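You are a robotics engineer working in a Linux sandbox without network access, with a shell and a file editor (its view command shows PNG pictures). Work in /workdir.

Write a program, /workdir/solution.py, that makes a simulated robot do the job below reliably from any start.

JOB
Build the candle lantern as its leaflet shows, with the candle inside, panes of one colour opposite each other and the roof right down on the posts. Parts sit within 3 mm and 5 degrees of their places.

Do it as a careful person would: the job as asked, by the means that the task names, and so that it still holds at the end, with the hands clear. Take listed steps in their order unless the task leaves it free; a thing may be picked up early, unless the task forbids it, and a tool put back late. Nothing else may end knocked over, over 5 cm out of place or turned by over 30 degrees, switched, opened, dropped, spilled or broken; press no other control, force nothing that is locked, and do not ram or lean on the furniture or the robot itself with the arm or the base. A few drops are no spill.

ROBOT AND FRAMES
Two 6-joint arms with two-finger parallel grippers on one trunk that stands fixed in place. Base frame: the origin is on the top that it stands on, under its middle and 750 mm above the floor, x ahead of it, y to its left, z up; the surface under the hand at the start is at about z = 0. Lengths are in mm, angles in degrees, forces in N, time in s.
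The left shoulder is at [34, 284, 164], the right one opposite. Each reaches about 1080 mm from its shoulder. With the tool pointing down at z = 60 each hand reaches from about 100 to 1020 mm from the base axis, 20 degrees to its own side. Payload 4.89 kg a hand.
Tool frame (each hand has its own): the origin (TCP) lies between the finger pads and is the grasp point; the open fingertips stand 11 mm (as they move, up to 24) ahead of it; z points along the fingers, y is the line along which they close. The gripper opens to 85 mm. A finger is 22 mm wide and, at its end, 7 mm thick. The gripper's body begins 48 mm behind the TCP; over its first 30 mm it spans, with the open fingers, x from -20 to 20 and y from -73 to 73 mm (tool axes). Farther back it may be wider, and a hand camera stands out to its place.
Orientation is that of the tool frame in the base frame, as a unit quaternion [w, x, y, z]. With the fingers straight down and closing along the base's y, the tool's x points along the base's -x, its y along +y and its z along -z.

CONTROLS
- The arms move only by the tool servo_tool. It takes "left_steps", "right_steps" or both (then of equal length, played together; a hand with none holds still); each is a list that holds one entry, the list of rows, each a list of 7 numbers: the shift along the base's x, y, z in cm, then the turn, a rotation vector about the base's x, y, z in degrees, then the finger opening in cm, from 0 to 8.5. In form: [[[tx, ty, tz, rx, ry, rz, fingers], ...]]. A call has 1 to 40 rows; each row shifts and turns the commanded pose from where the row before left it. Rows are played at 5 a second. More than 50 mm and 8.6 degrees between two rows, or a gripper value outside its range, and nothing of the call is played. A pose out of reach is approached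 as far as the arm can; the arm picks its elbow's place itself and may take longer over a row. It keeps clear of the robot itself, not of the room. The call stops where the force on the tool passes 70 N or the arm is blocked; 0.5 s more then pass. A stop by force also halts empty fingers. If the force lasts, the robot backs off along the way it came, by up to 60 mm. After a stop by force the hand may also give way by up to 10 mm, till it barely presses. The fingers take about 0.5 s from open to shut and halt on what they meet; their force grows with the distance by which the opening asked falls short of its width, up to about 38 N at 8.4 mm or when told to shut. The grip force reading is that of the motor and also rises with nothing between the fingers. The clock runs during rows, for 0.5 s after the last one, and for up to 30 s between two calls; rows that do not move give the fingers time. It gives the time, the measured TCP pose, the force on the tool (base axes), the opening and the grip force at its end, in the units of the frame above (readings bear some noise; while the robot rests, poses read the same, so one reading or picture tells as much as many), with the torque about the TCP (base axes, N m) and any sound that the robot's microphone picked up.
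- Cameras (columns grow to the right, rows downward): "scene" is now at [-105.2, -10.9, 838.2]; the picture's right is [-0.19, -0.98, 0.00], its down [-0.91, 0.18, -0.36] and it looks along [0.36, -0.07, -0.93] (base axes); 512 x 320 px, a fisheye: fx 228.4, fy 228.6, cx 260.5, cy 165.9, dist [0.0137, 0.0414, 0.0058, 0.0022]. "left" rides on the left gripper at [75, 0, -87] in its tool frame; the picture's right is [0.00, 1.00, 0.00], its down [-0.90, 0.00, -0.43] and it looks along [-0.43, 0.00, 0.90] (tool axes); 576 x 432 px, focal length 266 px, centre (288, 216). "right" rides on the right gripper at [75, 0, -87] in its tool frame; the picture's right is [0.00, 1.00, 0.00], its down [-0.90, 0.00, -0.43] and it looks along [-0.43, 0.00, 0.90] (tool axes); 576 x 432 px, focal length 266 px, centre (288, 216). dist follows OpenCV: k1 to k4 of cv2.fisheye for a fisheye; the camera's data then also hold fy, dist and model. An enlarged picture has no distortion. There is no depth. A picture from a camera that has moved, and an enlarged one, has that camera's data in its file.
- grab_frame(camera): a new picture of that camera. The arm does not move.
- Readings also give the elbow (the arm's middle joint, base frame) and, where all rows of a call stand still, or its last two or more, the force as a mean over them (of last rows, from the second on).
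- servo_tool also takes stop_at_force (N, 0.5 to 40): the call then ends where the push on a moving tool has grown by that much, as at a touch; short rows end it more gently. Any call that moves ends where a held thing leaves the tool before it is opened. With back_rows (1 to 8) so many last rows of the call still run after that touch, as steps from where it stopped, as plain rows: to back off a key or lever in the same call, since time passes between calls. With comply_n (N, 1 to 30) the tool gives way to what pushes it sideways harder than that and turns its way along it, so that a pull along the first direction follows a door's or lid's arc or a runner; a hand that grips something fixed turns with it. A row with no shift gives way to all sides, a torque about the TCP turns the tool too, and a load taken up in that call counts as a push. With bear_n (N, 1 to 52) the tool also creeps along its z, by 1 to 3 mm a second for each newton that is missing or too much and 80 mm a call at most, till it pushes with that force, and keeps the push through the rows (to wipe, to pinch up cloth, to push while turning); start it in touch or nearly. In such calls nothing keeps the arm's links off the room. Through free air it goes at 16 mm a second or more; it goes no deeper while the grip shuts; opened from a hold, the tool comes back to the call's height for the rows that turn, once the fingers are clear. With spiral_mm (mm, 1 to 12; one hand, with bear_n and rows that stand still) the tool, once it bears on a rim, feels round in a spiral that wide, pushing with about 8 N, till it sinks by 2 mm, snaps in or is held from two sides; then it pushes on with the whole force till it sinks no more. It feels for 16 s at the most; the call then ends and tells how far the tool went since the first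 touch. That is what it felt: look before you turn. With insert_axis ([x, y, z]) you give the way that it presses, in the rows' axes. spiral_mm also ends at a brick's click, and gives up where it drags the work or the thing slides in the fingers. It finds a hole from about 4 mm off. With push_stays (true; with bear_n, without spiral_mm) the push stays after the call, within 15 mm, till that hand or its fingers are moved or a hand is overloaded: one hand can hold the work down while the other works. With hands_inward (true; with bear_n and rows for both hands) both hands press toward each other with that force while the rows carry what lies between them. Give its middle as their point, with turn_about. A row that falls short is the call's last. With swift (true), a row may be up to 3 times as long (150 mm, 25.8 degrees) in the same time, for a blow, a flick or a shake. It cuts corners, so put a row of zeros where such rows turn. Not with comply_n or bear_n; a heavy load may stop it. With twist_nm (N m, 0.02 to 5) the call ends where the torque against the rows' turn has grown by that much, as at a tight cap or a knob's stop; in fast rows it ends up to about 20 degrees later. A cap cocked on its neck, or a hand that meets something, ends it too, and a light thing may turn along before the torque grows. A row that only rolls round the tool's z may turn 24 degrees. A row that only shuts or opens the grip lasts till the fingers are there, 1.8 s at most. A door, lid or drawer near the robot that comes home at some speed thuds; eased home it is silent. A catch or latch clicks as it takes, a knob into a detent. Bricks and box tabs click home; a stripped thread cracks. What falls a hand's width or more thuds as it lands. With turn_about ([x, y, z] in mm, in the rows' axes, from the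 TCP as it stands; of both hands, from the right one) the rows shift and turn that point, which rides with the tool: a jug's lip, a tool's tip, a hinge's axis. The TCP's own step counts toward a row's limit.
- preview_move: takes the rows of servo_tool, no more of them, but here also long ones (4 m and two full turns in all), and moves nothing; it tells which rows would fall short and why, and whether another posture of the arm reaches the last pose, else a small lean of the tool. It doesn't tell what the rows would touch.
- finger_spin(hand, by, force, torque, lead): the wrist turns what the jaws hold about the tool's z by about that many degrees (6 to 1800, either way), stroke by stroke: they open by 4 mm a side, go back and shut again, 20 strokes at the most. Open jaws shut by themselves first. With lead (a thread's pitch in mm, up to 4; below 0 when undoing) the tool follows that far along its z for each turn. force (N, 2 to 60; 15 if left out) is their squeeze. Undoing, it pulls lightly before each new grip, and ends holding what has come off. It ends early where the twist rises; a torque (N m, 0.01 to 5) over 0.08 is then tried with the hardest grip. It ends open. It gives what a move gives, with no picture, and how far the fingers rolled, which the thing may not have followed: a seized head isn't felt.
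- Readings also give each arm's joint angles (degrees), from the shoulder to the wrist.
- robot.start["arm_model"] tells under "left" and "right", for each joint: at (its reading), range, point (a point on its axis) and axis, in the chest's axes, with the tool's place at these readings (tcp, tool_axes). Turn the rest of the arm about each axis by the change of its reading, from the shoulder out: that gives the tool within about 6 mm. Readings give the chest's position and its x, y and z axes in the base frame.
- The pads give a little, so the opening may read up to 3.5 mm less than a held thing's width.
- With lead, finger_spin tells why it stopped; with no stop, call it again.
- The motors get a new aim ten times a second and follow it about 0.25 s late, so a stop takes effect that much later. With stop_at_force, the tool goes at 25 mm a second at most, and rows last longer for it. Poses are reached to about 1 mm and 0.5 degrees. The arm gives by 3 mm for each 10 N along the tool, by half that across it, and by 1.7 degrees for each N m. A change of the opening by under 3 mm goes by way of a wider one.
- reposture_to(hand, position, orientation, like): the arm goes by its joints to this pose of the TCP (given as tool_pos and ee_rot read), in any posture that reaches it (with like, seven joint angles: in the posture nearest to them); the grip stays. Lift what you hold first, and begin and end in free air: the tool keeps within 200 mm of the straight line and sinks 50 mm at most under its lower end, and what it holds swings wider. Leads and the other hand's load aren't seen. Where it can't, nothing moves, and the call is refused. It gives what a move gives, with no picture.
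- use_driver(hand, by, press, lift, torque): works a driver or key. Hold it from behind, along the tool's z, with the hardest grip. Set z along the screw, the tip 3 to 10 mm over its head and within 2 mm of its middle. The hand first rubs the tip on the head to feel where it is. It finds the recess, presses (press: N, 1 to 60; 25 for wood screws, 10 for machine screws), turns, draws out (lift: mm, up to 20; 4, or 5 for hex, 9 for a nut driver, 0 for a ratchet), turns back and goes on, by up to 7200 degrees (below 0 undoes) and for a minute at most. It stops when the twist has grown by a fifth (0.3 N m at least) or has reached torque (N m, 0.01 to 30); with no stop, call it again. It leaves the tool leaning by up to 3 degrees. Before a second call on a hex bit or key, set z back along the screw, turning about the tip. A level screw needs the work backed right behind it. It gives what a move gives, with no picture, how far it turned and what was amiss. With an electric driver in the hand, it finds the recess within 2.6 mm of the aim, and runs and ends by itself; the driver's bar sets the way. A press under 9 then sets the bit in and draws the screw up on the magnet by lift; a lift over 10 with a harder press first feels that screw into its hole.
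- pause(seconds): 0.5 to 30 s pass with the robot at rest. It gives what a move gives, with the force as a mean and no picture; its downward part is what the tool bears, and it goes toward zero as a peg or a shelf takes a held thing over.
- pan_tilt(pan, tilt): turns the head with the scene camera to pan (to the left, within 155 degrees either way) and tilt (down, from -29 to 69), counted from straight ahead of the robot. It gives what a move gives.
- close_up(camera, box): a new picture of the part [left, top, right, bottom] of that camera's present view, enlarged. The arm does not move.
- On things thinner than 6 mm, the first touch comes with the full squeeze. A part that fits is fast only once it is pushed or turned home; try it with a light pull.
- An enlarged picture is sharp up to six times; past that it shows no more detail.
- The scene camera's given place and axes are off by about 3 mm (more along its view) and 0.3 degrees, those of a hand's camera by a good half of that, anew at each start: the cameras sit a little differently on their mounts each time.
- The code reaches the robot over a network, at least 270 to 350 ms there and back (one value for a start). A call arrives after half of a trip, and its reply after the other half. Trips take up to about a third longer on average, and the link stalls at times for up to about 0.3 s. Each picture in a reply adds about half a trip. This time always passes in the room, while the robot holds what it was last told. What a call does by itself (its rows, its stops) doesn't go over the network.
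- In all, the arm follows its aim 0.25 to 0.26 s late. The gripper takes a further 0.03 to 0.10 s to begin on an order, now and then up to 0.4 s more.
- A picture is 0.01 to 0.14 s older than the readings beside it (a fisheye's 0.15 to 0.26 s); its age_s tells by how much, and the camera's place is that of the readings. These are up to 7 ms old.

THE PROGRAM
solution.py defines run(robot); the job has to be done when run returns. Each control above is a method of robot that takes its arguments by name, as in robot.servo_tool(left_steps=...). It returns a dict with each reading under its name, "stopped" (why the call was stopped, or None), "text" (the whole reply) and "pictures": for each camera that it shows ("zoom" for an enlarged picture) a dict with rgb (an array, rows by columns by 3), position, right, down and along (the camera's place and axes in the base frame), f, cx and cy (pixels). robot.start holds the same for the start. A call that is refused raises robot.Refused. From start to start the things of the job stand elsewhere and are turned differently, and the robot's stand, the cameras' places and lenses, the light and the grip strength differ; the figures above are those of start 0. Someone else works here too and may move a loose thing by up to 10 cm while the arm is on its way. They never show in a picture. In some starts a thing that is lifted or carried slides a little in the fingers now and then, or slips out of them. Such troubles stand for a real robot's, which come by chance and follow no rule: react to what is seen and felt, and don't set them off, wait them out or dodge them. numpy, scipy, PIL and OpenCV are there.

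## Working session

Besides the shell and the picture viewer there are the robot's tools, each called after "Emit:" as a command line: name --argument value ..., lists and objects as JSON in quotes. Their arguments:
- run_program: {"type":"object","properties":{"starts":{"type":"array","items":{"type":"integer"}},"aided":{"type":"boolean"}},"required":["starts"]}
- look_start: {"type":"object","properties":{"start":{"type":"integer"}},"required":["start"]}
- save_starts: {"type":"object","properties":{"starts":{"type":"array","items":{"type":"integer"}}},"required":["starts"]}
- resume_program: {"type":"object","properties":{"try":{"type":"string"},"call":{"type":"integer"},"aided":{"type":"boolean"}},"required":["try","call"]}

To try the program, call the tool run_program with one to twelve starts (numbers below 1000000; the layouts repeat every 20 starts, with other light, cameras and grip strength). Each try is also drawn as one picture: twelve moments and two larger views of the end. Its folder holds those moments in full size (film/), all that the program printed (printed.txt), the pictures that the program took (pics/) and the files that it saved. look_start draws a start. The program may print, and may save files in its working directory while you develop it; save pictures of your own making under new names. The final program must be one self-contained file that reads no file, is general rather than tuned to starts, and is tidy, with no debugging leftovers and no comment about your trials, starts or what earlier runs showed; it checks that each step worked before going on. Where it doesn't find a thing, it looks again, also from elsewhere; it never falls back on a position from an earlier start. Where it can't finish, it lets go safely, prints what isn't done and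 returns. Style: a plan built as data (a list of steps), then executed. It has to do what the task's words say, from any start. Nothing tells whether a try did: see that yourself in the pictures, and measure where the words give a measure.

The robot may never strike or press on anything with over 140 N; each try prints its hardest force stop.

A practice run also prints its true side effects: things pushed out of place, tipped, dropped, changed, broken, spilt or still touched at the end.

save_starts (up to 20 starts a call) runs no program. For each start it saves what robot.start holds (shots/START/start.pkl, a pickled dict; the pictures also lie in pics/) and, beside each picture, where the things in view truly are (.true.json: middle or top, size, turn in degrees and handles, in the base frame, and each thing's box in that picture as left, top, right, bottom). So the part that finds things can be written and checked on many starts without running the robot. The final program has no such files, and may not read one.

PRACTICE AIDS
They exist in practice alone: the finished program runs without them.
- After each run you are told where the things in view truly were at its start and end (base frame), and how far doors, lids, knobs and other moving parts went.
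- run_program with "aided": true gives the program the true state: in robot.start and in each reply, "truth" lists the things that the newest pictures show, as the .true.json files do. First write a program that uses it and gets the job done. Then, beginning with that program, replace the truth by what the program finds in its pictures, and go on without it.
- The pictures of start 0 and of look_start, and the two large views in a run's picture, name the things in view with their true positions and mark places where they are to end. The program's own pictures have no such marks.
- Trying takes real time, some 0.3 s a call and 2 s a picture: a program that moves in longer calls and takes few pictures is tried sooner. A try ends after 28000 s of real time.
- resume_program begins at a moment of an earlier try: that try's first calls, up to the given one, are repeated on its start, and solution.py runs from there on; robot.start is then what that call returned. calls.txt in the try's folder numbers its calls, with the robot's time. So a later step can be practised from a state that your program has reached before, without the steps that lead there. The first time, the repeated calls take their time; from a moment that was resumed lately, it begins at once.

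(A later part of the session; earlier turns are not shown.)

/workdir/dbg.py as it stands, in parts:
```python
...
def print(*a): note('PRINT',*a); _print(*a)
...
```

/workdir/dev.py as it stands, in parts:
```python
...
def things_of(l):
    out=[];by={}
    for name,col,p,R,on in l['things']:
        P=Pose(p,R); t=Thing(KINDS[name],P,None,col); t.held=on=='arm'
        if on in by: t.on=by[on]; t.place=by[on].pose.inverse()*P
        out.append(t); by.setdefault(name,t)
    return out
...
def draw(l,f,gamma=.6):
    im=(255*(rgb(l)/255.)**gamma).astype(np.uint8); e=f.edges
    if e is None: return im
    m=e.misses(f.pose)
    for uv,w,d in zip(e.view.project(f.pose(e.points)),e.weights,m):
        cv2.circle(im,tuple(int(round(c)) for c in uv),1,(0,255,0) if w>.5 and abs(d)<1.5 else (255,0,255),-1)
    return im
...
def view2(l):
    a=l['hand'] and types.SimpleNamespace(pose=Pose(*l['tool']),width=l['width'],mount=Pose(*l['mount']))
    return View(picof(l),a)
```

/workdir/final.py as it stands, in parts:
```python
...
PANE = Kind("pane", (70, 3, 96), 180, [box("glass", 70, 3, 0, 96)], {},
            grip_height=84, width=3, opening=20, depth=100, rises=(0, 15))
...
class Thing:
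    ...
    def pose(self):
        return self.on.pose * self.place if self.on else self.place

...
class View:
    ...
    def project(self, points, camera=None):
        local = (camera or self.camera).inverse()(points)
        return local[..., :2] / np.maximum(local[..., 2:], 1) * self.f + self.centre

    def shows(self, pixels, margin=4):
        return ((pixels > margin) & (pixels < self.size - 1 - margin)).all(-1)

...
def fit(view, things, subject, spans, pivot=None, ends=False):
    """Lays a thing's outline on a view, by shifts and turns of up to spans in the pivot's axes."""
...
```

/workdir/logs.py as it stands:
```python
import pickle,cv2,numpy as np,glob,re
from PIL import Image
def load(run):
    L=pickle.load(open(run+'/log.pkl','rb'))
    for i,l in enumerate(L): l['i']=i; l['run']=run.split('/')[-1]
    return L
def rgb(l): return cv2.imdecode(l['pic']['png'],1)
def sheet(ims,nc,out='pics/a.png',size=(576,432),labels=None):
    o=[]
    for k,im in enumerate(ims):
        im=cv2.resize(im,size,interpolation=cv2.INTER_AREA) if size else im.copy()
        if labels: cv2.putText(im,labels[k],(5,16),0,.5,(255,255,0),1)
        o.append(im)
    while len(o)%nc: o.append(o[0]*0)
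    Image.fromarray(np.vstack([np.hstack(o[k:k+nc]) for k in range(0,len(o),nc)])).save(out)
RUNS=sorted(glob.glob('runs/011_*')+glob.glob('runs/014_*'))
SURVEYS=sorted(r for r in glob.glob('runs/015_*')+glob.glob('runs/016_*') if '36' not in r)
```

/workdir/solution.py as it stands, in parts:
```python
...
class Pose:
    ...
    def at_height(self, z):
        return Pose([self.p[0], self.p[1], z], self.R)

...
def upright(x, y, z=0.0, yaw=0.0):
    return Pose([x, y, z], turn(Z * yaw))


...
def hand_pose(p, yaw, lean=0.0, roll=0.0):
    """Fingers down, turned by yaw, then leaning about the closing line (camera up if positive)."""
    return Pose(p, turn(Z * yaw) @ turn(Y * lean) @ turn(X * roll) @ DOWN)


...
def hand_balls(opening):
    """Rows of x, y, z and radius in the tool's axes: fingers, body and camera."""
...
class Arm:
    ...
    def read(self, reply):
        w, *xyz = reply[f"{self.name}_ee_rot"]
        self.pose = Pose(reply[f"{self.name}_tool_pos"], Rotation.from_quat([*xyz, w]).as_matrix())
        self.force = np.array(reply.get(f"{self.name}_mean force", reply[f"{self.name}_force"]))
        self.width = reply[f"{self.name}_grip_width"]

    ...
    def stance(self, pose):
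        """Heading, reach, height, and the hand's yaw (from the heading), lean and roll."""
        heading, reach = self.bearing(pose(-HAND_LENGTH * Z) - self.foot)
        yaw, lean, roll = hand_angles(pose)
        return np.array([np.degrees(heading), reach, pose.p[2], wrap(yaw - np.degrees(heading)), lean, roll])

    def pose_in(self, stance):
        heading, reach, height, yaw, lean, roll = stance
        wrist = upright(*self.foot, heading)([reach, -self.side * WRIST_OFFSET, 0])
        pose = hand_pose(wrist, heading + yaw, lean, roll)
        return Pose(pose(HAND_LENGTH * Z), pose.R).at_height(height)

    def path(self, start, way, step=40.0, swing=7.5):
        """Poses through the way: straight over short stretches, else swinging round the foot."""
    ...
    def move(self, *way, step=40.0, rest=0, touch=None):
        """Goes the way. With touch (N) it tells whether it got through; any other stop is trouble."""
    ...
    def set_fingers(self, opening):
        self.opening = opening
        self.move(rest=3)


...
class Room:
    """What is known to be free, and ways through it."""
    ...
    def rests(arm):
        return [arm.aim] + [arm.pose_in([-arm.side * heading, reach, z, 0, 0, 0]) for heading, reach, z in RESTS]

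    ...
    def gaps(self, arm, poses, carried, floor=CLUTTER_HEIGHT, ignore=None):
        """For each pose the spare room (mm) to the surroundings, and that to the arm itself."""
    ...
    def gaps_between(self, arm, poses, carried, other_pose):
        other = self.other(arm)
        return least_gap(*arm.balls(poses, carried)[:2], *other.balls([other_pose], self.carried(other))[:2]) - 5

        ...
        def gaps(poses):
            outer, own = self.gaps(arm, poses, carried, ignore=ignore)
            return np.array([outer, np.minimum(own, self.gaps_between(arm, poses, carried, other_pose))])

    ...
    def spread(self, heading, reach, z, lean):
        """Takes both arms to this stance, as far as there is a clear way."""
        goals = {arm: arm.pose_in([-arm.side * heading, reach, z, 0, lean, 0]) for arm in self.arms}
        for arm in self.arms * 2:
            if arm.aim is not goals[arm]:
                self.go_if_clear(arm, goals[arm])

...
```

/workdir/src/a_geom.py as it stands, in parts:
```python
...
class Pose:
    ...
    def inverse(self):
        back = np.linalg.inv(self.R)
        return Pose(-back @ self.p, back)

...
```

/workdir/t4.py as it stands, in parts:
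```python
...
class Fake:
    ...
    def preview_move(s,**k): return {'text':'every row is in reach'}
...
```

```bash
cd /workdir; python3 - <<'EOF'
import pickle,numpy as np
ST=pickle.load(open('shots/0/start.pkl','rb'))
for h in('left','right'):
    m=ST['arm_model'][h]
    for k,v in m.items():
        try: print(h,k,np.round(np.array(v,float),2).tolist())
        except Exception: print(h,k,v)
print([k for k in ST])
EOF
```

```text
left at [10.69, 0.99, 0.0, 89.54, 90.53, 90.0, 10.69]
left range [[-170.0, 170.0], [-95.0, 112.0], [0.0, 0.0], [2.0, 164.0], [-66.0, 273.0], [-170.0, 170.0], [-175.0, 175.0]]
left point [[60.0, 420.0, 0.0], [34.4, 284.4, 0.0], [34.4, 284.4, 0.0], [65.9, 411.8, 425.0], [451.1, 339.1, 421.4], [427.5, 214.3, 421.4], [525.8, 195.7, 321.4]]
left axis [[0.0, 0.0, -1.0], [0.19, 0.98, 0.0], [0.0, 0.0, 0.0], [0.19, 0.98, 0.0], [-0.19, -0.98, 0.0], [0.98, -0.19, 0.0], [0.0, 0.0, 1.0]]
left slides [0.0, 0.0, 0.0, 0.0, 0.0, 0.0, 0.0]
left tcp [525.8, 195.7, 179.3]
left tool_axes [[-1.0, 0.0, 0.0], [0.0, 1.0, -0.0], [0.0, -0.0, -1.0]]
right at [-15.1, -0.03, 0.0, 97.41, 97.38, 90.0, -15.1]
right range [[-170.0, 170.0], [-95.0, 112.0], [0.0, 0.0], [2.0, 164.0], [-66.0, 273.0], [-170.0, 170.0], [-175.0, 175.0]]
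right point [[60.0, -420.0, 0.0], [96.0, -286.8, 0.0], [96.0, -286.8, 0.0], [61.6, -413.2, 425.0], [437.0, -514.5, 374.7], [470.0, -391.9, 374.7], [566.6, -417.9, 274.7]]
right axis [[0.0, 0.0, 1.0], [0.26, 0.97, 0.0], [0.0, 0.0, 0.0], [0.26, 0.97, 0.0], [-0.26, -0.97, 0.0], [-0.97, 0.26, 0.0], [0.0, 0.0, -1.0]]
right slides [0.0, 0.0, 0.0, 0.0, 0.0, 0.0, 0.0]
right tcp [566.6, -417.9, 132.6]
right tool_axes [[-1.0, 0.0, 0.0], [0.0, 1.0, 0.0], [0.0, 0.0, -1.0]]
['stopped', 'text', 't', 'left_tool_pos', 'left_ee_rot', 'left_force', 'left_torque', 'left_grip_width', 'left_grasp_force', 'left_joint angles', 'left_elbow', 'right_tool_pos', 'right_ee_rot', 'right_force', 'right_torque', 'right_grip_width', 'right_grasp_force', 'right_joint angles', 'right_elbow', 'chest position', 'chest axes', 'head pan, tilt', 'pictures', 'arm_model']
```

```bash
cd /workdir; cat > exp3.py <<'EOF'

def run(robot):
    import re
    room=Room(robot); left,right=room.arms
    room.sides=[-640,736]
    room.spread(-12,400,400,0)
    for a in room.arms: a.set_fingers(20)
    pane=upright(192,-382,8,-67)
    def prev(arm,poses,rest,mid):
        other=room.other(arm); aside=room.rests(arm)[1]
        first, second = arm.path(arm.aim, [aside], 300, 60), other.path(other.aim, [rest], 300, 60)
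        third = arm.path(aside, [mid]+poses, 150, 45)
        rows = {f"{arm.name}_steps": [arm.rows(first + [aside] * len(second) + third)],
                f"{other.name}_steps": [other.rows([other.aim] * len(first) + second + [rest] * len(third))]}
        try: t=robot.preview_move(**rows)["text"]
        except robot.Refused as e: return 'REF'
        n=len(first)+len(second)+len(third)
        if 'every row' in t: return 'OK'
        m=re.findall(r'(\w+) hand would fall short: row ([\d, ]+) \(row \d+: (.*?); short by ([\d.]+)',t)
        return ';'.join(f"{h[0]}{[int(x)-n for x in r.split(',')]}{w[-5:]}{s[:-2]}".replace(' ','') for h,r,w,s in m)
    out=[]
    for lean in(-24,-32,-40,-48,-56):
        P=pane*hand_pose(Z*99,0,lean); s=right.stance(P)
        out.append(('r',lean,prev(right,[P.at_height(185),P,P.at_height(250)],left.aim,right.pose_in([s[0],380,300,*s[3:]]))))
    for h,r,z in((30,380,620),(40,380,620),(55,330,660),(55,400,660),(70,330,660),(70,400,660),(85,330,660),(85,400,660),(100,330,660)):
        o=[]
        rest=right.pose_in([h,r,z,0,0,0])
        for lean in(0,-8,-16,-24,-32,-40):
            P=pane*hand_pose(Z*99,0,lean); s=left.stance(P)
            g=room.gaps_between(left,[P.at_height(185),P,P.at_height(250)],hand_balls(20),rest).min()
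            o.append(f'{g:.0f}:'+prev(left,[P.at_height(185),P,P.at_height(250)],rest,left.pose_in([s[0]+25,450,200,*s[3:]])))
        out.append(((h,r,z),round(room.gaps(right,[rest],hand_balls(85))[0][0]),' '.join(o)))
    open('out.txt','w').write('\n'.join(map(str,out)))
EOF
cat src/*.py exp3.py > solution.py
```

```text
(no output)
```

Emit:
run_program --starts '[1]' --aided true

```text
start 1: the program ran to its end; ended at 30 s after 63 calls; force stops 0; side effects: none; picture: runs/021_start1/film.png
truly, at the start (base frame, mm): lantern base middle [224.0, -156.0, 14.0], turned 69.0 degrees; lantern post middle [409.0, 89.0, 69.0], turned -99.0 degrees; lantern post middle [418.0, 148.0, 69.0], turned -99.0 degrees; lantern post middle [359.0, 157.0, 69.0], turned -99.0 degrees; lantern post middle [349.0, 98.0, 69.0], turned -99.0 degrees; lantern pane middle [325.0, -327.0, 56.0], turned -67.0 degrees; lantern pane middle [280.0, -345.0, 56.0], turned -67.0 degrees; lantern candle middle [22.0, -205.0, 28.0], turned -174.0 degrees; lantern roof middle [244.0, 40.0, 32.0], turned -174.0 degrees; lantern leaflet middle [509.0, -206.0, 133.0], turned -81.0 degrees; post block middle [384.0, 123.0, 14.0], turned -99.0 degrees; pane block middle [258.0, -354.0, 13.0], turned -67.0 degrees
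truly, at the end (base frame, mm): lantern base middle [224.0, -156.0, 14.0], turned 69.0 degrees; lantern post middle [409.0, 89.0, 69.0], turned -99.0 degrees; lantern post middle [418.0, 148.0, 69.0], turned -99.0 degrees; lantern post middle [359.0, 157.0, 69.0], turned -99.0 degrees; lantern post middle [349.0, 98.0, 69.0], turned -99.0 degrees; lantern pane middle [236.0, -364.0, 56.0], turned -67.0 degrees; lantern pane middle [325.0, -327.0, 56.0], turned -67.0 degrees; lantern pane middle [280.0, -345.0, 56.0], turned -67.0 degrees; lantern candle middle [22.0, -205.0, 28.0], turned -174.0 degrees; lantern roof middle [244.0, 40.0, 32.0], turned -174.0 degrees; lantern leaflet middle [509.0, -206.0, 133.0], turned -81.0 degrees; taper rack leaflet middle [538.0, 570.0, 133.0], turned -90.0 degrees; rod block middle [290.0, 345.0, 20.0], turned -90.0 degrees; pane block middle [258.0, -354.0, 13.0], turned -67.0 degrees
```

```bash
cd /workdir; cut -c1-300 runs/021_start1/out.txt
```

```text
('r', -24, 'r[-1,0]body72')
('r', -32, 'r[-1,0]body70')
('r', -40, 'r[-1,0]body67')
('r', -48, 'r[-1,0]body60')
('r', -56, 'r[-1,0]body51')
((30, 380, 620), 98, '0:l[-1]rarm31 -1:l[-1]rarm40 -1:l[-1]rarm49 -0:l[-1,0]rarm51 2:l[-1,0]rarm57 5:l[-1,0]rarm62')
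((40, 380, 620), 98, '0:l[-1]rarm23 -1:l[-1]rarm33 -1:l[-1]rarm40 -0:l[-1]rarm44 2:l[-1]rarm49 5:l[-1]rarm52')
((55, 330, 660), 88, '0:l[-1]rarm16 -1:l[-1]rarm22 -1:l[-1]rarm25 -0:l[-1]rarm26 2:l[-1]rarm30 5:l[-1]rarm30')
((55, 400, 660), 98, '0:l[-1]rarm16 -1:l[-1]rarm22 -1:l[-1]rarm25 -0:l[-1]rarm26 2:l[-1]rarm30 5:l[-1]rarm30')
((70, 330, 660), 2, '0:l[-1]rarm11 -1:l[-1]rarm16 -1:l[-1]rarm19 -0:l[-1]rarm18 2:l[-1]rarm18 5:l[-1]rarm19')
((70, 400, 660), 10, '0:l[-1]rarm11 -1:l[-1]rarm16 -1:l[-1]rarm19 -0:l[-1]rarm18 2:l[-1]rarm18 5:l[-1]rarm19')
((85, 330, 660), 0, '0:l[-1]rarm9 -1:l[-1]rarm13 -1:l[-1]rarm17 -0:l[-1]rarm14 2:l[-1]rarm16 5:l[-1]rarm16')
((85, 400, 660), -60, '0:l[-1]rarm7 -1:l[-1]rarm11 -1:l[-1]rarm13 -0:l[-1]rarm16 2:l[-1]rarm20 5:l[-1]rarm21')
((100, 330, 660), 41, '0:l[-1]rarm5 -1:l[-1]rarm8 -1:l[-1]rarm11 -0:l[-1]rarm14 2:l[-1]rarm17 5:l[-1]rarm17')
```

```bash
cd /workdir; cat > exp3.py <<'EOF'

def run(robot):
    import re
    room=Room(robot); left,right=room.arms
    room.sides=[-640,736]
    room.spread(-12,400,400,0)
    for a in room.arms: a.set_fingers(20)
    pane=upright(192,-382,8,-67); out=[]
    def prev(arm,poses):
        t=robot.preview_move(**{f"{arm.name}_steps": [arm.rows(arm.path(arm.aim,poses,150,45))]})['text']
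        if 'every row' in t: return 'OK'
        return re.search(r'\(row \d+: (.*?); short by ([\d.]+)',t).group(0)[8:]+(' ANOTHER' if 'another posture' in t else ' none')
    for yaw,sg in((0,-1),(180,1),(0,1)):
      for lean in(0,16,24,32,40,48):
        P=pane*upright(0,0,0,yaw)*hand_pose(Z*99,0,lean*sg); s=right.stance(P)
        out.append((yaw,lean*sg,prev(right,[right.pose_in([s[0],380,300,*s[3:]]),P])))
    right.move(right.pose_in([10,380,500,0,0,0]),rest=2)
    j=robot.pause(seconds=.5)['right_joint angles']; out.append(j)
    goal=right.pose_in([10,380,500,170,0,0]); q=Rotation.from_matrix(goal.R).as_quat()
    try:
        rep=robot.reposture_to(hand='right',position=goal.p.tolist(),orientation=[float(q[3]),*map(float,q[:3])],like=[j[0],j[1]+15,0,j[3]-15,j[4]+150,-90,0])
        out.append(rep['text']); right.read(rep); right.aim=right.pose
        for yaw,sg in((0,-1),(180,1)):
          for lean in(16,24,32,40):
            P=pane*upright(0,0,0,yaw)*hand_pose(Z*99,0,lean*sg); s=right.stance(P)
            out.append((yaw,lean*sg,prev(right,[right.pose_in([s[0],300,300,*s[3:]]),P.at_height(185),P,P.at_height(255)])))
    except robot.Refused as e: out.append(str(e))
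    open('out.txt','w').write('\n'.join(map(str,out)))
EOF
cat src/*.py exp3.py > solution.py
```

```text
(no output)
```

Emit:
run_program --starts '[1]' --aided true

```text
start 1: the program ran to its end; ended at 26 s after 33 calls; force stops 0; side effects: la pane0 is still touched; picture: runs/022_start1/film.png
truly, at the start (base frame, mm): lantern base middle [224.0, -156.0, 14.0], turned 69.0 degrees; lantern post middle [409.0, 89.0, 69.0], turned -99.0 degrees; lantern post middle [418.0, 148.0, 69.0], turned -99.0 degrees; lantern post middle [359.0, 157.0, 69.0], turned -99.0 degrees; lantern post middle [349.0, 98.0, 69.0], turned -99.0 degrees; lantern pane middle [325.0, -327.0, 56.0], turned -67.0 degrees; lantern pane middle [280.0, -345.0, 56.0], turned -67.0 degrees; lantern candle middle [22.0, -205.0, 28.0], turned -174.0 degrees; lantern roof middle [244.0, 40.0, 32.0], turned -174.0 degrees; lantern leaflet middle [509.0, -206.0, 133.0], turned -81.0 degrees; post block middle [384.0, 123.0, 14.0], turned -99.0 degrees; pane block middle [258.0, -354.0, 13.0], turned -67.0 degrees
truly, at the end (base frame, mm): lantern base middle [224.0, -156.0, 14.0], turned 69.0 degrees; lantern post middle [409.0, 89.0, 69.0], turned -99.0 degrees; lantern post middle [418.0, 148.0, 69.0], turned -99.0 degrees; lantern post middle [359.0, 157.0, 69.0], turned -99.0 degrees; lantern post middle [349.0, 98.0, 69.0], turned -99.0 degrees; lantern pane middle [324.0, -327.0, 56.0], turned -66.0 degrees; lantern pane middle [280.0, -347.0, 56.0], turned -66.0 degrees; lantern candle middle [22.0, -205.0, 28.0], turned -174.0 degrees; lantern roof middle [244.0, 40.0, 32.0], turned -174.0 degrees; taper rack leaflet middle [538.0, 570.0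, 133.0], turned -90.0 degrees; rod block middle [290.0, 345.0, 20.0], turned -90.0 degrees
```

```bash
cd /workdir; cut -c1-400 runs/022_start1/out.txt
```

```text
(0, 0, "the arm would meet the robot's body; short by 108.0 none")
(0, -16, "the arm would meet the robot's body; short by 71.0 none")
(0, -24, "the arm would meet the robot's body; short by 31.0 none")
(0, -32, "the arm would meet the robot's body; short by 23.0 none")
(0, -40, "the arm would meet the robot's body; short by 19.0 none")
(0, -48, "the arm would meet the robot's body; short by 11.0 none")
(180, 0, "the arm would meet the robot's body; short by 103.0 none")
(180, 16, "the arm would meet the robot's body; short by 50.0 none")
(180, 24, "the arm would meet the robot's body; short by 25.0 none")
(180, 32, "the arm would meet the robot's body; short by 26.0 none")
(180, 40, "the arm would meet the robot's body; short by 22.0 none")
(180, 48, "the arm would meet the robot's body; short by 14.0 none")
(0, 0, "the arm would meet the robot's body; short by 108.0 none")
(0, 16, "the arm would meet the robot's body; short by 103.0 none")
(0, 24, "the arm would meet the robot's body; short by 5.0 none")
(0, 32, "the arm would meet the robot's body; short by 19.0 none")
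(0, 40, "the arm would meet the robot's body; short by 123.0 none")
(0, 48, "the arm would meet the robot's body; short by 125.0 none")
[10.2, -10.5, 0.0, 76.4, 65.9, 90.0, 0.3]
t: 22.8
left_tool_pos: [479.6, 373.0, 401.5]
left_ee_rot: [-0.001, -0.104, 0.995, -0.001]
left_force: [0.3, 0.6, -0.3]
left_torque: [0.0, 0.02, -0.01]
left_grip_width: 20.4
left_grasp_force: 0.1
left_joint angles: [-12.1, -11.7, 0.0, 92.3, 80.6, 90.0, -0.2]
left_elbow: [-23.9, 396.7, 580.5]
right_tool_pos: [484.4, -273.0, 637.0]
right_ee_rot: [0.32, -0.002, 0.702, 0.637]
right_force: [-0.7, 2.4, 2.5]
right_torque: [-0.26, 0.17, -0.15]
right_grip_width: 20.0
right_grasp_force: 0.2
right_joint angles: [-36.9, -14.1, 0.0, 110.4, 181.2, -10.4, 58.1]
right_elbow: [-19.9, -352.3, 576.7]
the right forearm leant on something, up to 132 N
chest position: [0.0, -0.1, 164.1]
chest axes: [[1.0, 0.0, 0.0003], [0.0, 1.0, -0.0008], [-0.0003, 0.0008, 1.0]]
head pan, tilt: [11.9, 68.8]
hardest press of base, trunk or arm so far: 90 N
stops so far: 1
stopped (right hand): the arm was blocked (upper arm on something outside); the commanded pose is now the measured one
(0, -16, 'joint 4 at its end (1 is at the shoulder); short by 38.0 ANOTHER')
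(0, -24, 'joint 4 at its end (1 is at the shoulder); short by 53.0 ANOTHER')
(0, -32, 'joint 4 at its end (1 is at the shoulder); short by 45.0 ANOTHER')
(0, -40, "the arm can't take that pose from this posture; short by 69.0 ANOTHER")
(180, 16, 'joint 4 at its end (1 is at the shoulder); short by 59.0 ANOTHER')
(180, 24, 'joint 4 at its end (1 is at the shoulder); short by 56.0 ANOTHER')
(180, 32, 'joint 4 at its end (1 is at the shoulder); short by 45.0 ANOTHER')
(180, 40, 'joint 4 at its end (1 is at the shoulder); short by 32.0 ANOTHER')
```

```bash
cd /workdir; python3 - <<'EOF'
exec(open('dev.py').read())
ims=[]
for r in ('019_start101','019_start104','019_start108','019_start117'):
    L=load('runs/'+r); best=None
    for l in L:
        if not l['hand']: continue
        for t in l['truth']:
            if t['name']=='lantern leaflet':
                v=view2(l); P=upright(*t['centre'],t['yaw'])
                for sg in(1,-1):
                    c=P([(-210,sg*96,132),(210,sg*96,132),(210,-sg*96,-132),(-210,-sg*96,-132)])
                    if c[0,0]<c[2,0]: continue
                    px=v.project(c); d=v.camera.inverse()(c)[:,2].min()
                    g=P([(x,sg*96*k,132*k) for x in np.linspace(-200,200,7) for k in np.linspace(-1,1,5)])
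                    s=v.shows(v.project(g)).mean()*abs(cv2.contourArea(px.astype(np.float32)))**.25*(d>50)*(l['width']>80)
                    if best is None or s>best[0]: best=(s,l,px,c)
    s,l,px,c=best
    if c[0,1]<c[1,1]: px=px[[1,0,3,2]]
    H=cv2.getPerspectiveTransform(px.astype(np.float32),np.float32([(0,0),(640,0),(640,460),(0,460)]))
    ims.append(cv2.warpPerspective(rgb(l),H,(640,460),flags=cv2.INTER_CUBIC))
sheet(ims,2,size=None)
EOF
```

```text
(no output)
```

View /workdir/pics/a.png

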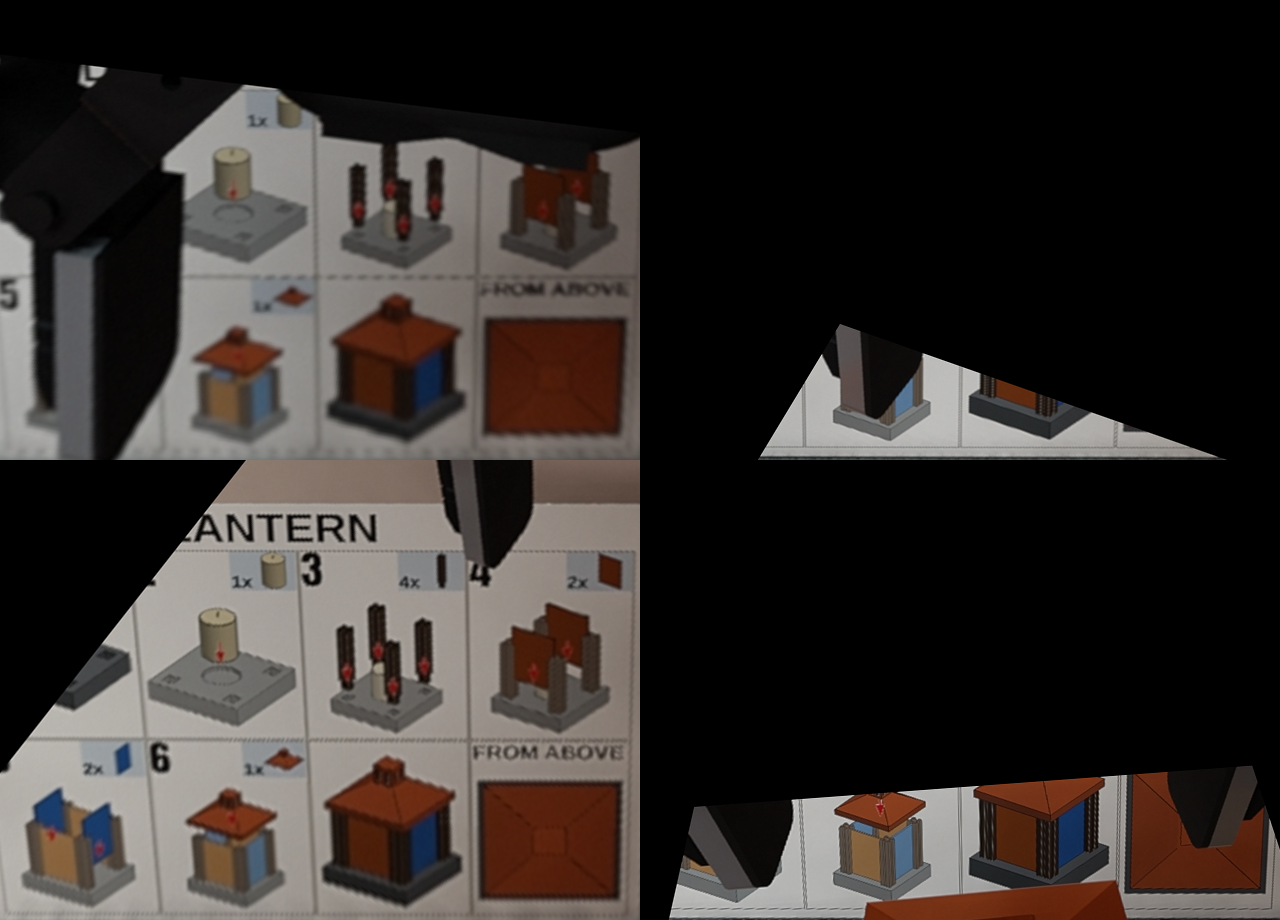

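```bash
cd /workdir; python3 - <<'EOF'
import glob,re,numpy as np
for f in sorted(glob.glob('runs/01[89]_*/notes.txt')):
    out=[];last=None;n=0
    for line in open(f):
        if 'TAKE' in line: n+=1; k=0
        m=re.search(r't=(\d+)\]  slide (\w+) lean (\S+) true \[(.*?)\] tilt (\S+) fit \[(.*?)\] (\S+) used (\S+)',line)
        if m:
            k+=1; tr=np.array(m[4].split(),float)
            if abs(tr).max()>1.9: out.append(f"#{n}.{k} {m[2]} {tr} t{m[5]} fit[{m[6]}] {m[7]} used {m[8]}")
    print(f.split('/')[1],n,'\n     '.join(out))
EOF
```

```text
018_start100 13 
018_start102 12 
018_start103 12 
018_start107 12 
019_start101 6 
019_start104 10 
019_start105 11 
019_start106 10 #5.2 post [-0.1  0.2  3.4] t0 fit[-0.   2.7] 0.9 used 2.7
019_start108 10 
019_start109 10 
019_start110 10 #1.1 candle [-0.   0.4 20.5] t0 fit[ 0.  17.1] 0.5 used 17.1
     #1.2 candle [-0.4 -0.4  3.1] t0 fit[0. 2.] 0.6 used 0.0
     #7.1 pane [ 0.5 -0.2 17.2] t1 fit[ 0.  18.1] 0.5 used 18.1
     #9.1 pane [-0.2  0.4 23.2] t0 fit[ 0.  19.6] 0.5 used 19.6
     #9.2 pane [ 0.2 -0.1  3.1] t0 fit[-0.   3.3] 0.5 used 3.3
019_start111 0 
019_start113 11 
019_start116 10 
019_start117 10 #1.1 candle [ 0.  -0.2  5. ] t1 fit[-0.   4.4] 0.6 used 4.4
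     #3.2 post [0.5 0.5 2.3] t1 fit[-0.  2.] 0.7 used 0.0
     #3.3 post [0.2 0.2 2.5] t0 fit[ 2.1 -0. ] 1.0 used 2.1
     #9.1 pane [0.1 0.  2.3] t0 fit[-0.   2.8] 1.0 used 2.8
019_start118 0 
```

```bash
cd /workdir; grep -E "PRINT|JAM|STOPP" runs/018_*/notes.txt runs/019_*/notes.txt | grep -v "start101\|start118\|start111\|start103" | cut -c1-200; for r in 019_start105 019_start113; do grep -B1 -A14 "TAKE roof" runs/$r/notes.txt | cut -c1-200; done; grep -A10 "TAKE roof" runs/019_start104/notes.txt | cut -c1-200;  ls runs | head -60 | tr '\n' ' '
```

```text
runs/018_start100/notes.txt:[58 t=535] PRINT blue pane 1 between the posts: the base is not where it was
runs/018_start100/notes.txt:[62 t=554] PRINT blue pane 1 between the posts: the base is not where it was
runs/018_start100/notes.txt:[66 t=573] PRINT blue pane 1 between the posts: the base is not where it was
runs/018_start100/notes.txt:[80 t=690]  JAM pane [-0.6 -0.6 97.9] [ 0.2 -0.2  1.8]
runs/018_start100/notes.txt:[88 t=772] PRINT The lantern is built.
runs/018_start102/notes.txt:[12 t=79] PRINT candle into the round recess: the candle is not where it was
runs/018_start102/notes.txt:[18 t=114] PRINT candle into the round recess: the candle is not where it was
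runs/018_start102/notes.txt:[73 t=635] PRINT blue pane 2 between the posts: the base is not where it was
runs/018_start102/notes.txt:[85 t=730] PRINT The lantern is built.
runs/018_start107/notes.txt:[63 t=572] PRINT blue pane 2 between the posts: the base is not where it was
runs/018_start107/notes.txt:[69 t=621] PRINT blue pane 2 between the posts: the base is not where it was
runs/018_start107/notes.txt:[78 t=694] PRINT blue pane 2 between the posts: the base is not where it was
runs/018_start107/notes.txt:[87 t=763] PRINT blue pane 2 between the posts: the base is not where it was
runs/018_start107/notes.txt:[96 t=833] PRINT blue pane 2 between the posts: the base is not where it was
runs/018_start107/notes.txt:[96 t=833] PRINT Giving up, as it failed 5 times. Not done: blue pane 2 between the posts; roof down on the posts
runs/019_start104/notes.txt:[70 t=656] PRINT The lantern is built.
runs/019_start105/notes.txt:[66 t=625] PRINT roof down on the posts: the roof has moved
runs/019_start105/notes.txt:[75 t=696] PRINT The lantern is built.
runs/019_start106/notes.txt:[11 t=38] PRINT candle into the round recess: cannot find the candle
runs/019_start106/notes.txt:[82 t=663] PRINT The lantern is built.
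runs/019_start108/notes.txt:[73 t=662] PRINT The lantern is built.
runs/019_start109/notes.txt:[70 t=651] PRINT The lantern is built.
runs/019_start110/notes.txt:[70 t=657] PRINT The lantern is built.
runs/019_start113/notes.txt:[66 t=608] PRINT roof down on the posts: the roof has moved
runs/019_start113/notes.txt:[75 t=679] PRINT The lantern is built.
runs/019_start116/notes.txt:[71 t=1002] PRINT The lantern is built.
runs/019_start117/notes.txt:[27 t=236]  JAM post [ 0.9 -0.2 19.7] [0.8 1.  0.8]
runs/019_start117/notes.txt:[28 t=251]  JAM post [ 0.3 -0.2 21.6] [-0.3 -0.9  1.4]
runs/019_start117/notes.txt:[29 t=268]  JAM post [-0.6  1.  19.1] [0.7 0.2 0.9]
runs/019_start117/notes.txt:[73 t=717] PRINT The lantern is built.
[64 t=612]  check pane 1.0 [-0.4 -1.9  0.4] err [-0.2  1.3  0. ] yaw 0.7 tilt 0
[64 t=612] TAKE roof right [103.5 113. ] [90. -0.  0.] h 65.0
[65 t=618]  track take roof [1.0, 1.0] 210 moved 2.0 err [-0.   0.2  0. ] yaw 0.4 tilt 0
[66 t=625]  confirm roof 0.0 0.1
[66 t=625] PRINT roof down on the posts: the roof has moved
[69 t=639] survey [-540.1  736. ] [('base', [401.0, -76.0], -9), ('lock', [394.0, 206.0], -37), ('rack', [343.0, -239.0], -78), ('roof', [162.0, 140.0], 92)] ['a', 'b', 'b', 'a']
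[69 t=639] TAKE roof right [162.2 140. ] [ 2. -0.  0.] h 65.0
[70 t=648]  track take roof [0.94, 0.94] 210 moved 0.3 err [ 0.3  0.2 -0. ] yaw -0.3 tilt 0
[71 t=658]  confirm roof 0.8 0.2
[72 t=666]  confirm roof 0.8 0.3
[73 t=675]  slide roof lean 1 true [0.1 0.5 0.5] tilt 0 fit [0.  0.1] 0.7 used 0.0 w 25.7
[74 t=681]  slide roof lean 0 true [ 0.5  0.2 -0.1] tilt 0 fit [0.  0.1] 0.7 used 0.0 w 25.7
[74 t=690]  insert roof [-0.1  0.5  0.3] [-0.7  0.8  1. ]
[75 t=696]  check roof 0.8 [0.5 0.4 0.2] err [ 0.3 -0.2  0. ] yaw -0.3 tilt 0
[75 t=696] PRINT The lantern is built.
[75 t=700] cpu 48.8
[64 t=594]  check pane 1.0 [-0.6 -1.8  1.3] err [0.7 1.5 0. ] yaw -0.4 tilt 0
[64 t=594] TAKE roof right [135.5  89.2] [32. -0.  0.] h 65.0
[65 t=600]  track take roof [0.34, 0.86] 204 moved 3.7 err [-0.2  0.1  0. ] yaw 0.6 tilt 0
[66 t=608]  confirm roof 0.0 0.2
[66 t=608] PRINT roof down on the posts: the roof has moved
[69 t=620] survey [-540.3  736. ] [('base', [418.0, -28.0], -28), ('lock', [417.0, 240.0], 22), ('rack', [347.0, -222.0], 81), ('roof', [189.0, 137.0], 28)] ['a', 'b', 'b', 'a']
[69 t=620] TAKE roof right [189.1 137.1] [28. -0.  0.] h 65.0
[70 t=629]  track take roof [0.93, 0.93] 206 moved 1.1 err [ 0.6 -0.1  0. ] yaw 0.2 tilt 0
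[71 t=639]  confirm roof 0.8 0.2
[72 t=646]  confirm roof 0.7 0.6
[73 t=655]  slide roof lean 0 true [0.6 0.1 0.3] tilt 0 fit [ 0.  -0.3] 0.6 used 0.0 w 26.0
[74 t=661]  slide roof lean 0 true [ 0.1 -0.5 -0. ] tilt 0 fit [ 0.  -0.3] 0.6 used 0.0 w 26.0
[74 t=672]  insert roof [ 0.1  0.8 -0.1] [0.4 0.2 1.5]
[75 t=679]  check roof 1.0 [0.7 0.5 0.2] err [ 0.5 -0.4  0. ] yaw -0.4 tilt 0
[75 t=679] PRINT The lantern is built.
[75 t=682] cpu 48.6
[64 t=600] TAKE roof right [230.6 110.7] [ 6. -0.  0.] h 65.0
[65 t=606]  track take roof [0.89, 0.89] 212 moved 1.5 err [ 0.4 -0.1  0. ] yaw -0.5 tilt 0
[66 t=614]  confirm roof 0.8 1.0
[67 t=622]  confirm roof 0.9 1.0
[68 t=631]  slide roof lean 0 true [0.8 0.  0.2] tilt 0 fit [ 0.  -0.1] 0.7 used 0.0 w 26.0
[69 t=638]  slide roof lean 0 true [ 0.4  0.5 -0.4] tilt 0 fit [ 0.  -0.1] 0.7 used 0.0 w 26.0
[69 t=649]  insert roof [ 0.1  0.9 -0.1] [0.1 0.8 0.7]
[70 t=656]  check roof 1.0 [ 0.8  0.4 -0.2] err [ 0.3 -1.4  0. ] yaw -0.2 tilt 0
[70 t=656] PRINT The lantern is built.
[70 t=660] cpu 44.9
002_start1 003_start0 004_start0 005_start0 006_start0 007_start0 008_start0 009_start0 010_start2 011_start1 011_start11 012_start1 013_start2 014_start10 014_start16 014_start21 014_start3 014_start4 014_start5 014_start6 014_start7 015_start20 015_start22 015_start23 015_start24 015_start25 015_start26 015_start27 015_start28 015_start29 015_start30 015_start31 015_start41 016_start32 016_start33 016_start34 016_start35 016_start36 016_start37 016_start38 016_start39 018_start100 018_start102 018_start103 018_start107 019_start101 019_start104 019_start105 019_start106 019_start108 019_start109 019_start110 019_start111 019_start113 019_start116 019_start117 019_start118 020_start1 021_start1 022_start1 
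```

```bash
cd /workdir; cat > t27.py <<'EOF'
import glob,re,numpy as np,sys
D={}
for f in sorted(glob.glob(f'runs/{sys.argv[1]}_*/notes.txt')):
    for line in open(f):
        m=re.search(r't=(\d+)\]  slide (\w+) lean (\S+) true \[(.*?)\] tilt (\S+) fit \[(.*?)\] (\S+) used (\S+)',line)
        if m:
            tr=np.array(m[4].split(),float); ft=np.array(m[6].split(),float)
            if abs(ft[0])<.05 and abs(tr[2])<10: D.setdefault(m[2],[]).append((ft[1]-tr[2],float(m[7]),float(m[3]),tr[0]))
for k,v in D.items():
    v=np.array(v); print(k,len(v),'err pct',np.percentile(v[:,0],[0,5,50,95,100]).round(1),'support',np.percentile(v[:,1],[0,5,50,100]),'x',np.percentile(v[:,3],[0,50,100]))
EOF
python3 t27.py '01[89]'
python3 - <<'EOF'
exec(open('/workdir/dev.py').read())
L=load('runs/019_start110'); ims=[]; lab=[]
for l in L:
    if l['tag']=='put' and l['step'] in('candle into the round recess','amber pane 2 between the posts','blue pane 2 between the posts'):
        T=things_of(l); part=[t for t in T if t.held][0]; v=view2(l)
        f=fit(v,T,part,[0,0,30,0,0,0],v.tool,ends=part.kind is PANE)
        ims.append(draw(l,f)); lab.append(f"{l['i']} {(v.tool.inverse()(f.pose.p)-v.tool.inverse()(part.pose.p))[2]:.1f} {f.support:.2f}")
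sheet(ims,3,size=(480,360),labels=lab)
EOF
```

```text
candle 19 err pct [-2.3 -1.7 -0.8  0.8  1.2] support [0.6 0.6 0.6 0.8] x [-0.4  0.2  0.7]
post 80 err pct [-2.2 -1.8 -0.8  0.4  0.6] support [0.7 0.8 1.  1. ] x [-1.3   0.05  1.2 ]
pane 72 err pct [-4.2 -0.9  0.4  1.2  1.3] support [0.5 0.5 1.  1. ] x [-1.1  0.2  1. ]
roof 18 err pct [-0.9 -0.9 -0.3  0.2  0.3] support [0.5 0.5 0.7 0.9] x [-0.2   0.35  0.8 ]
```

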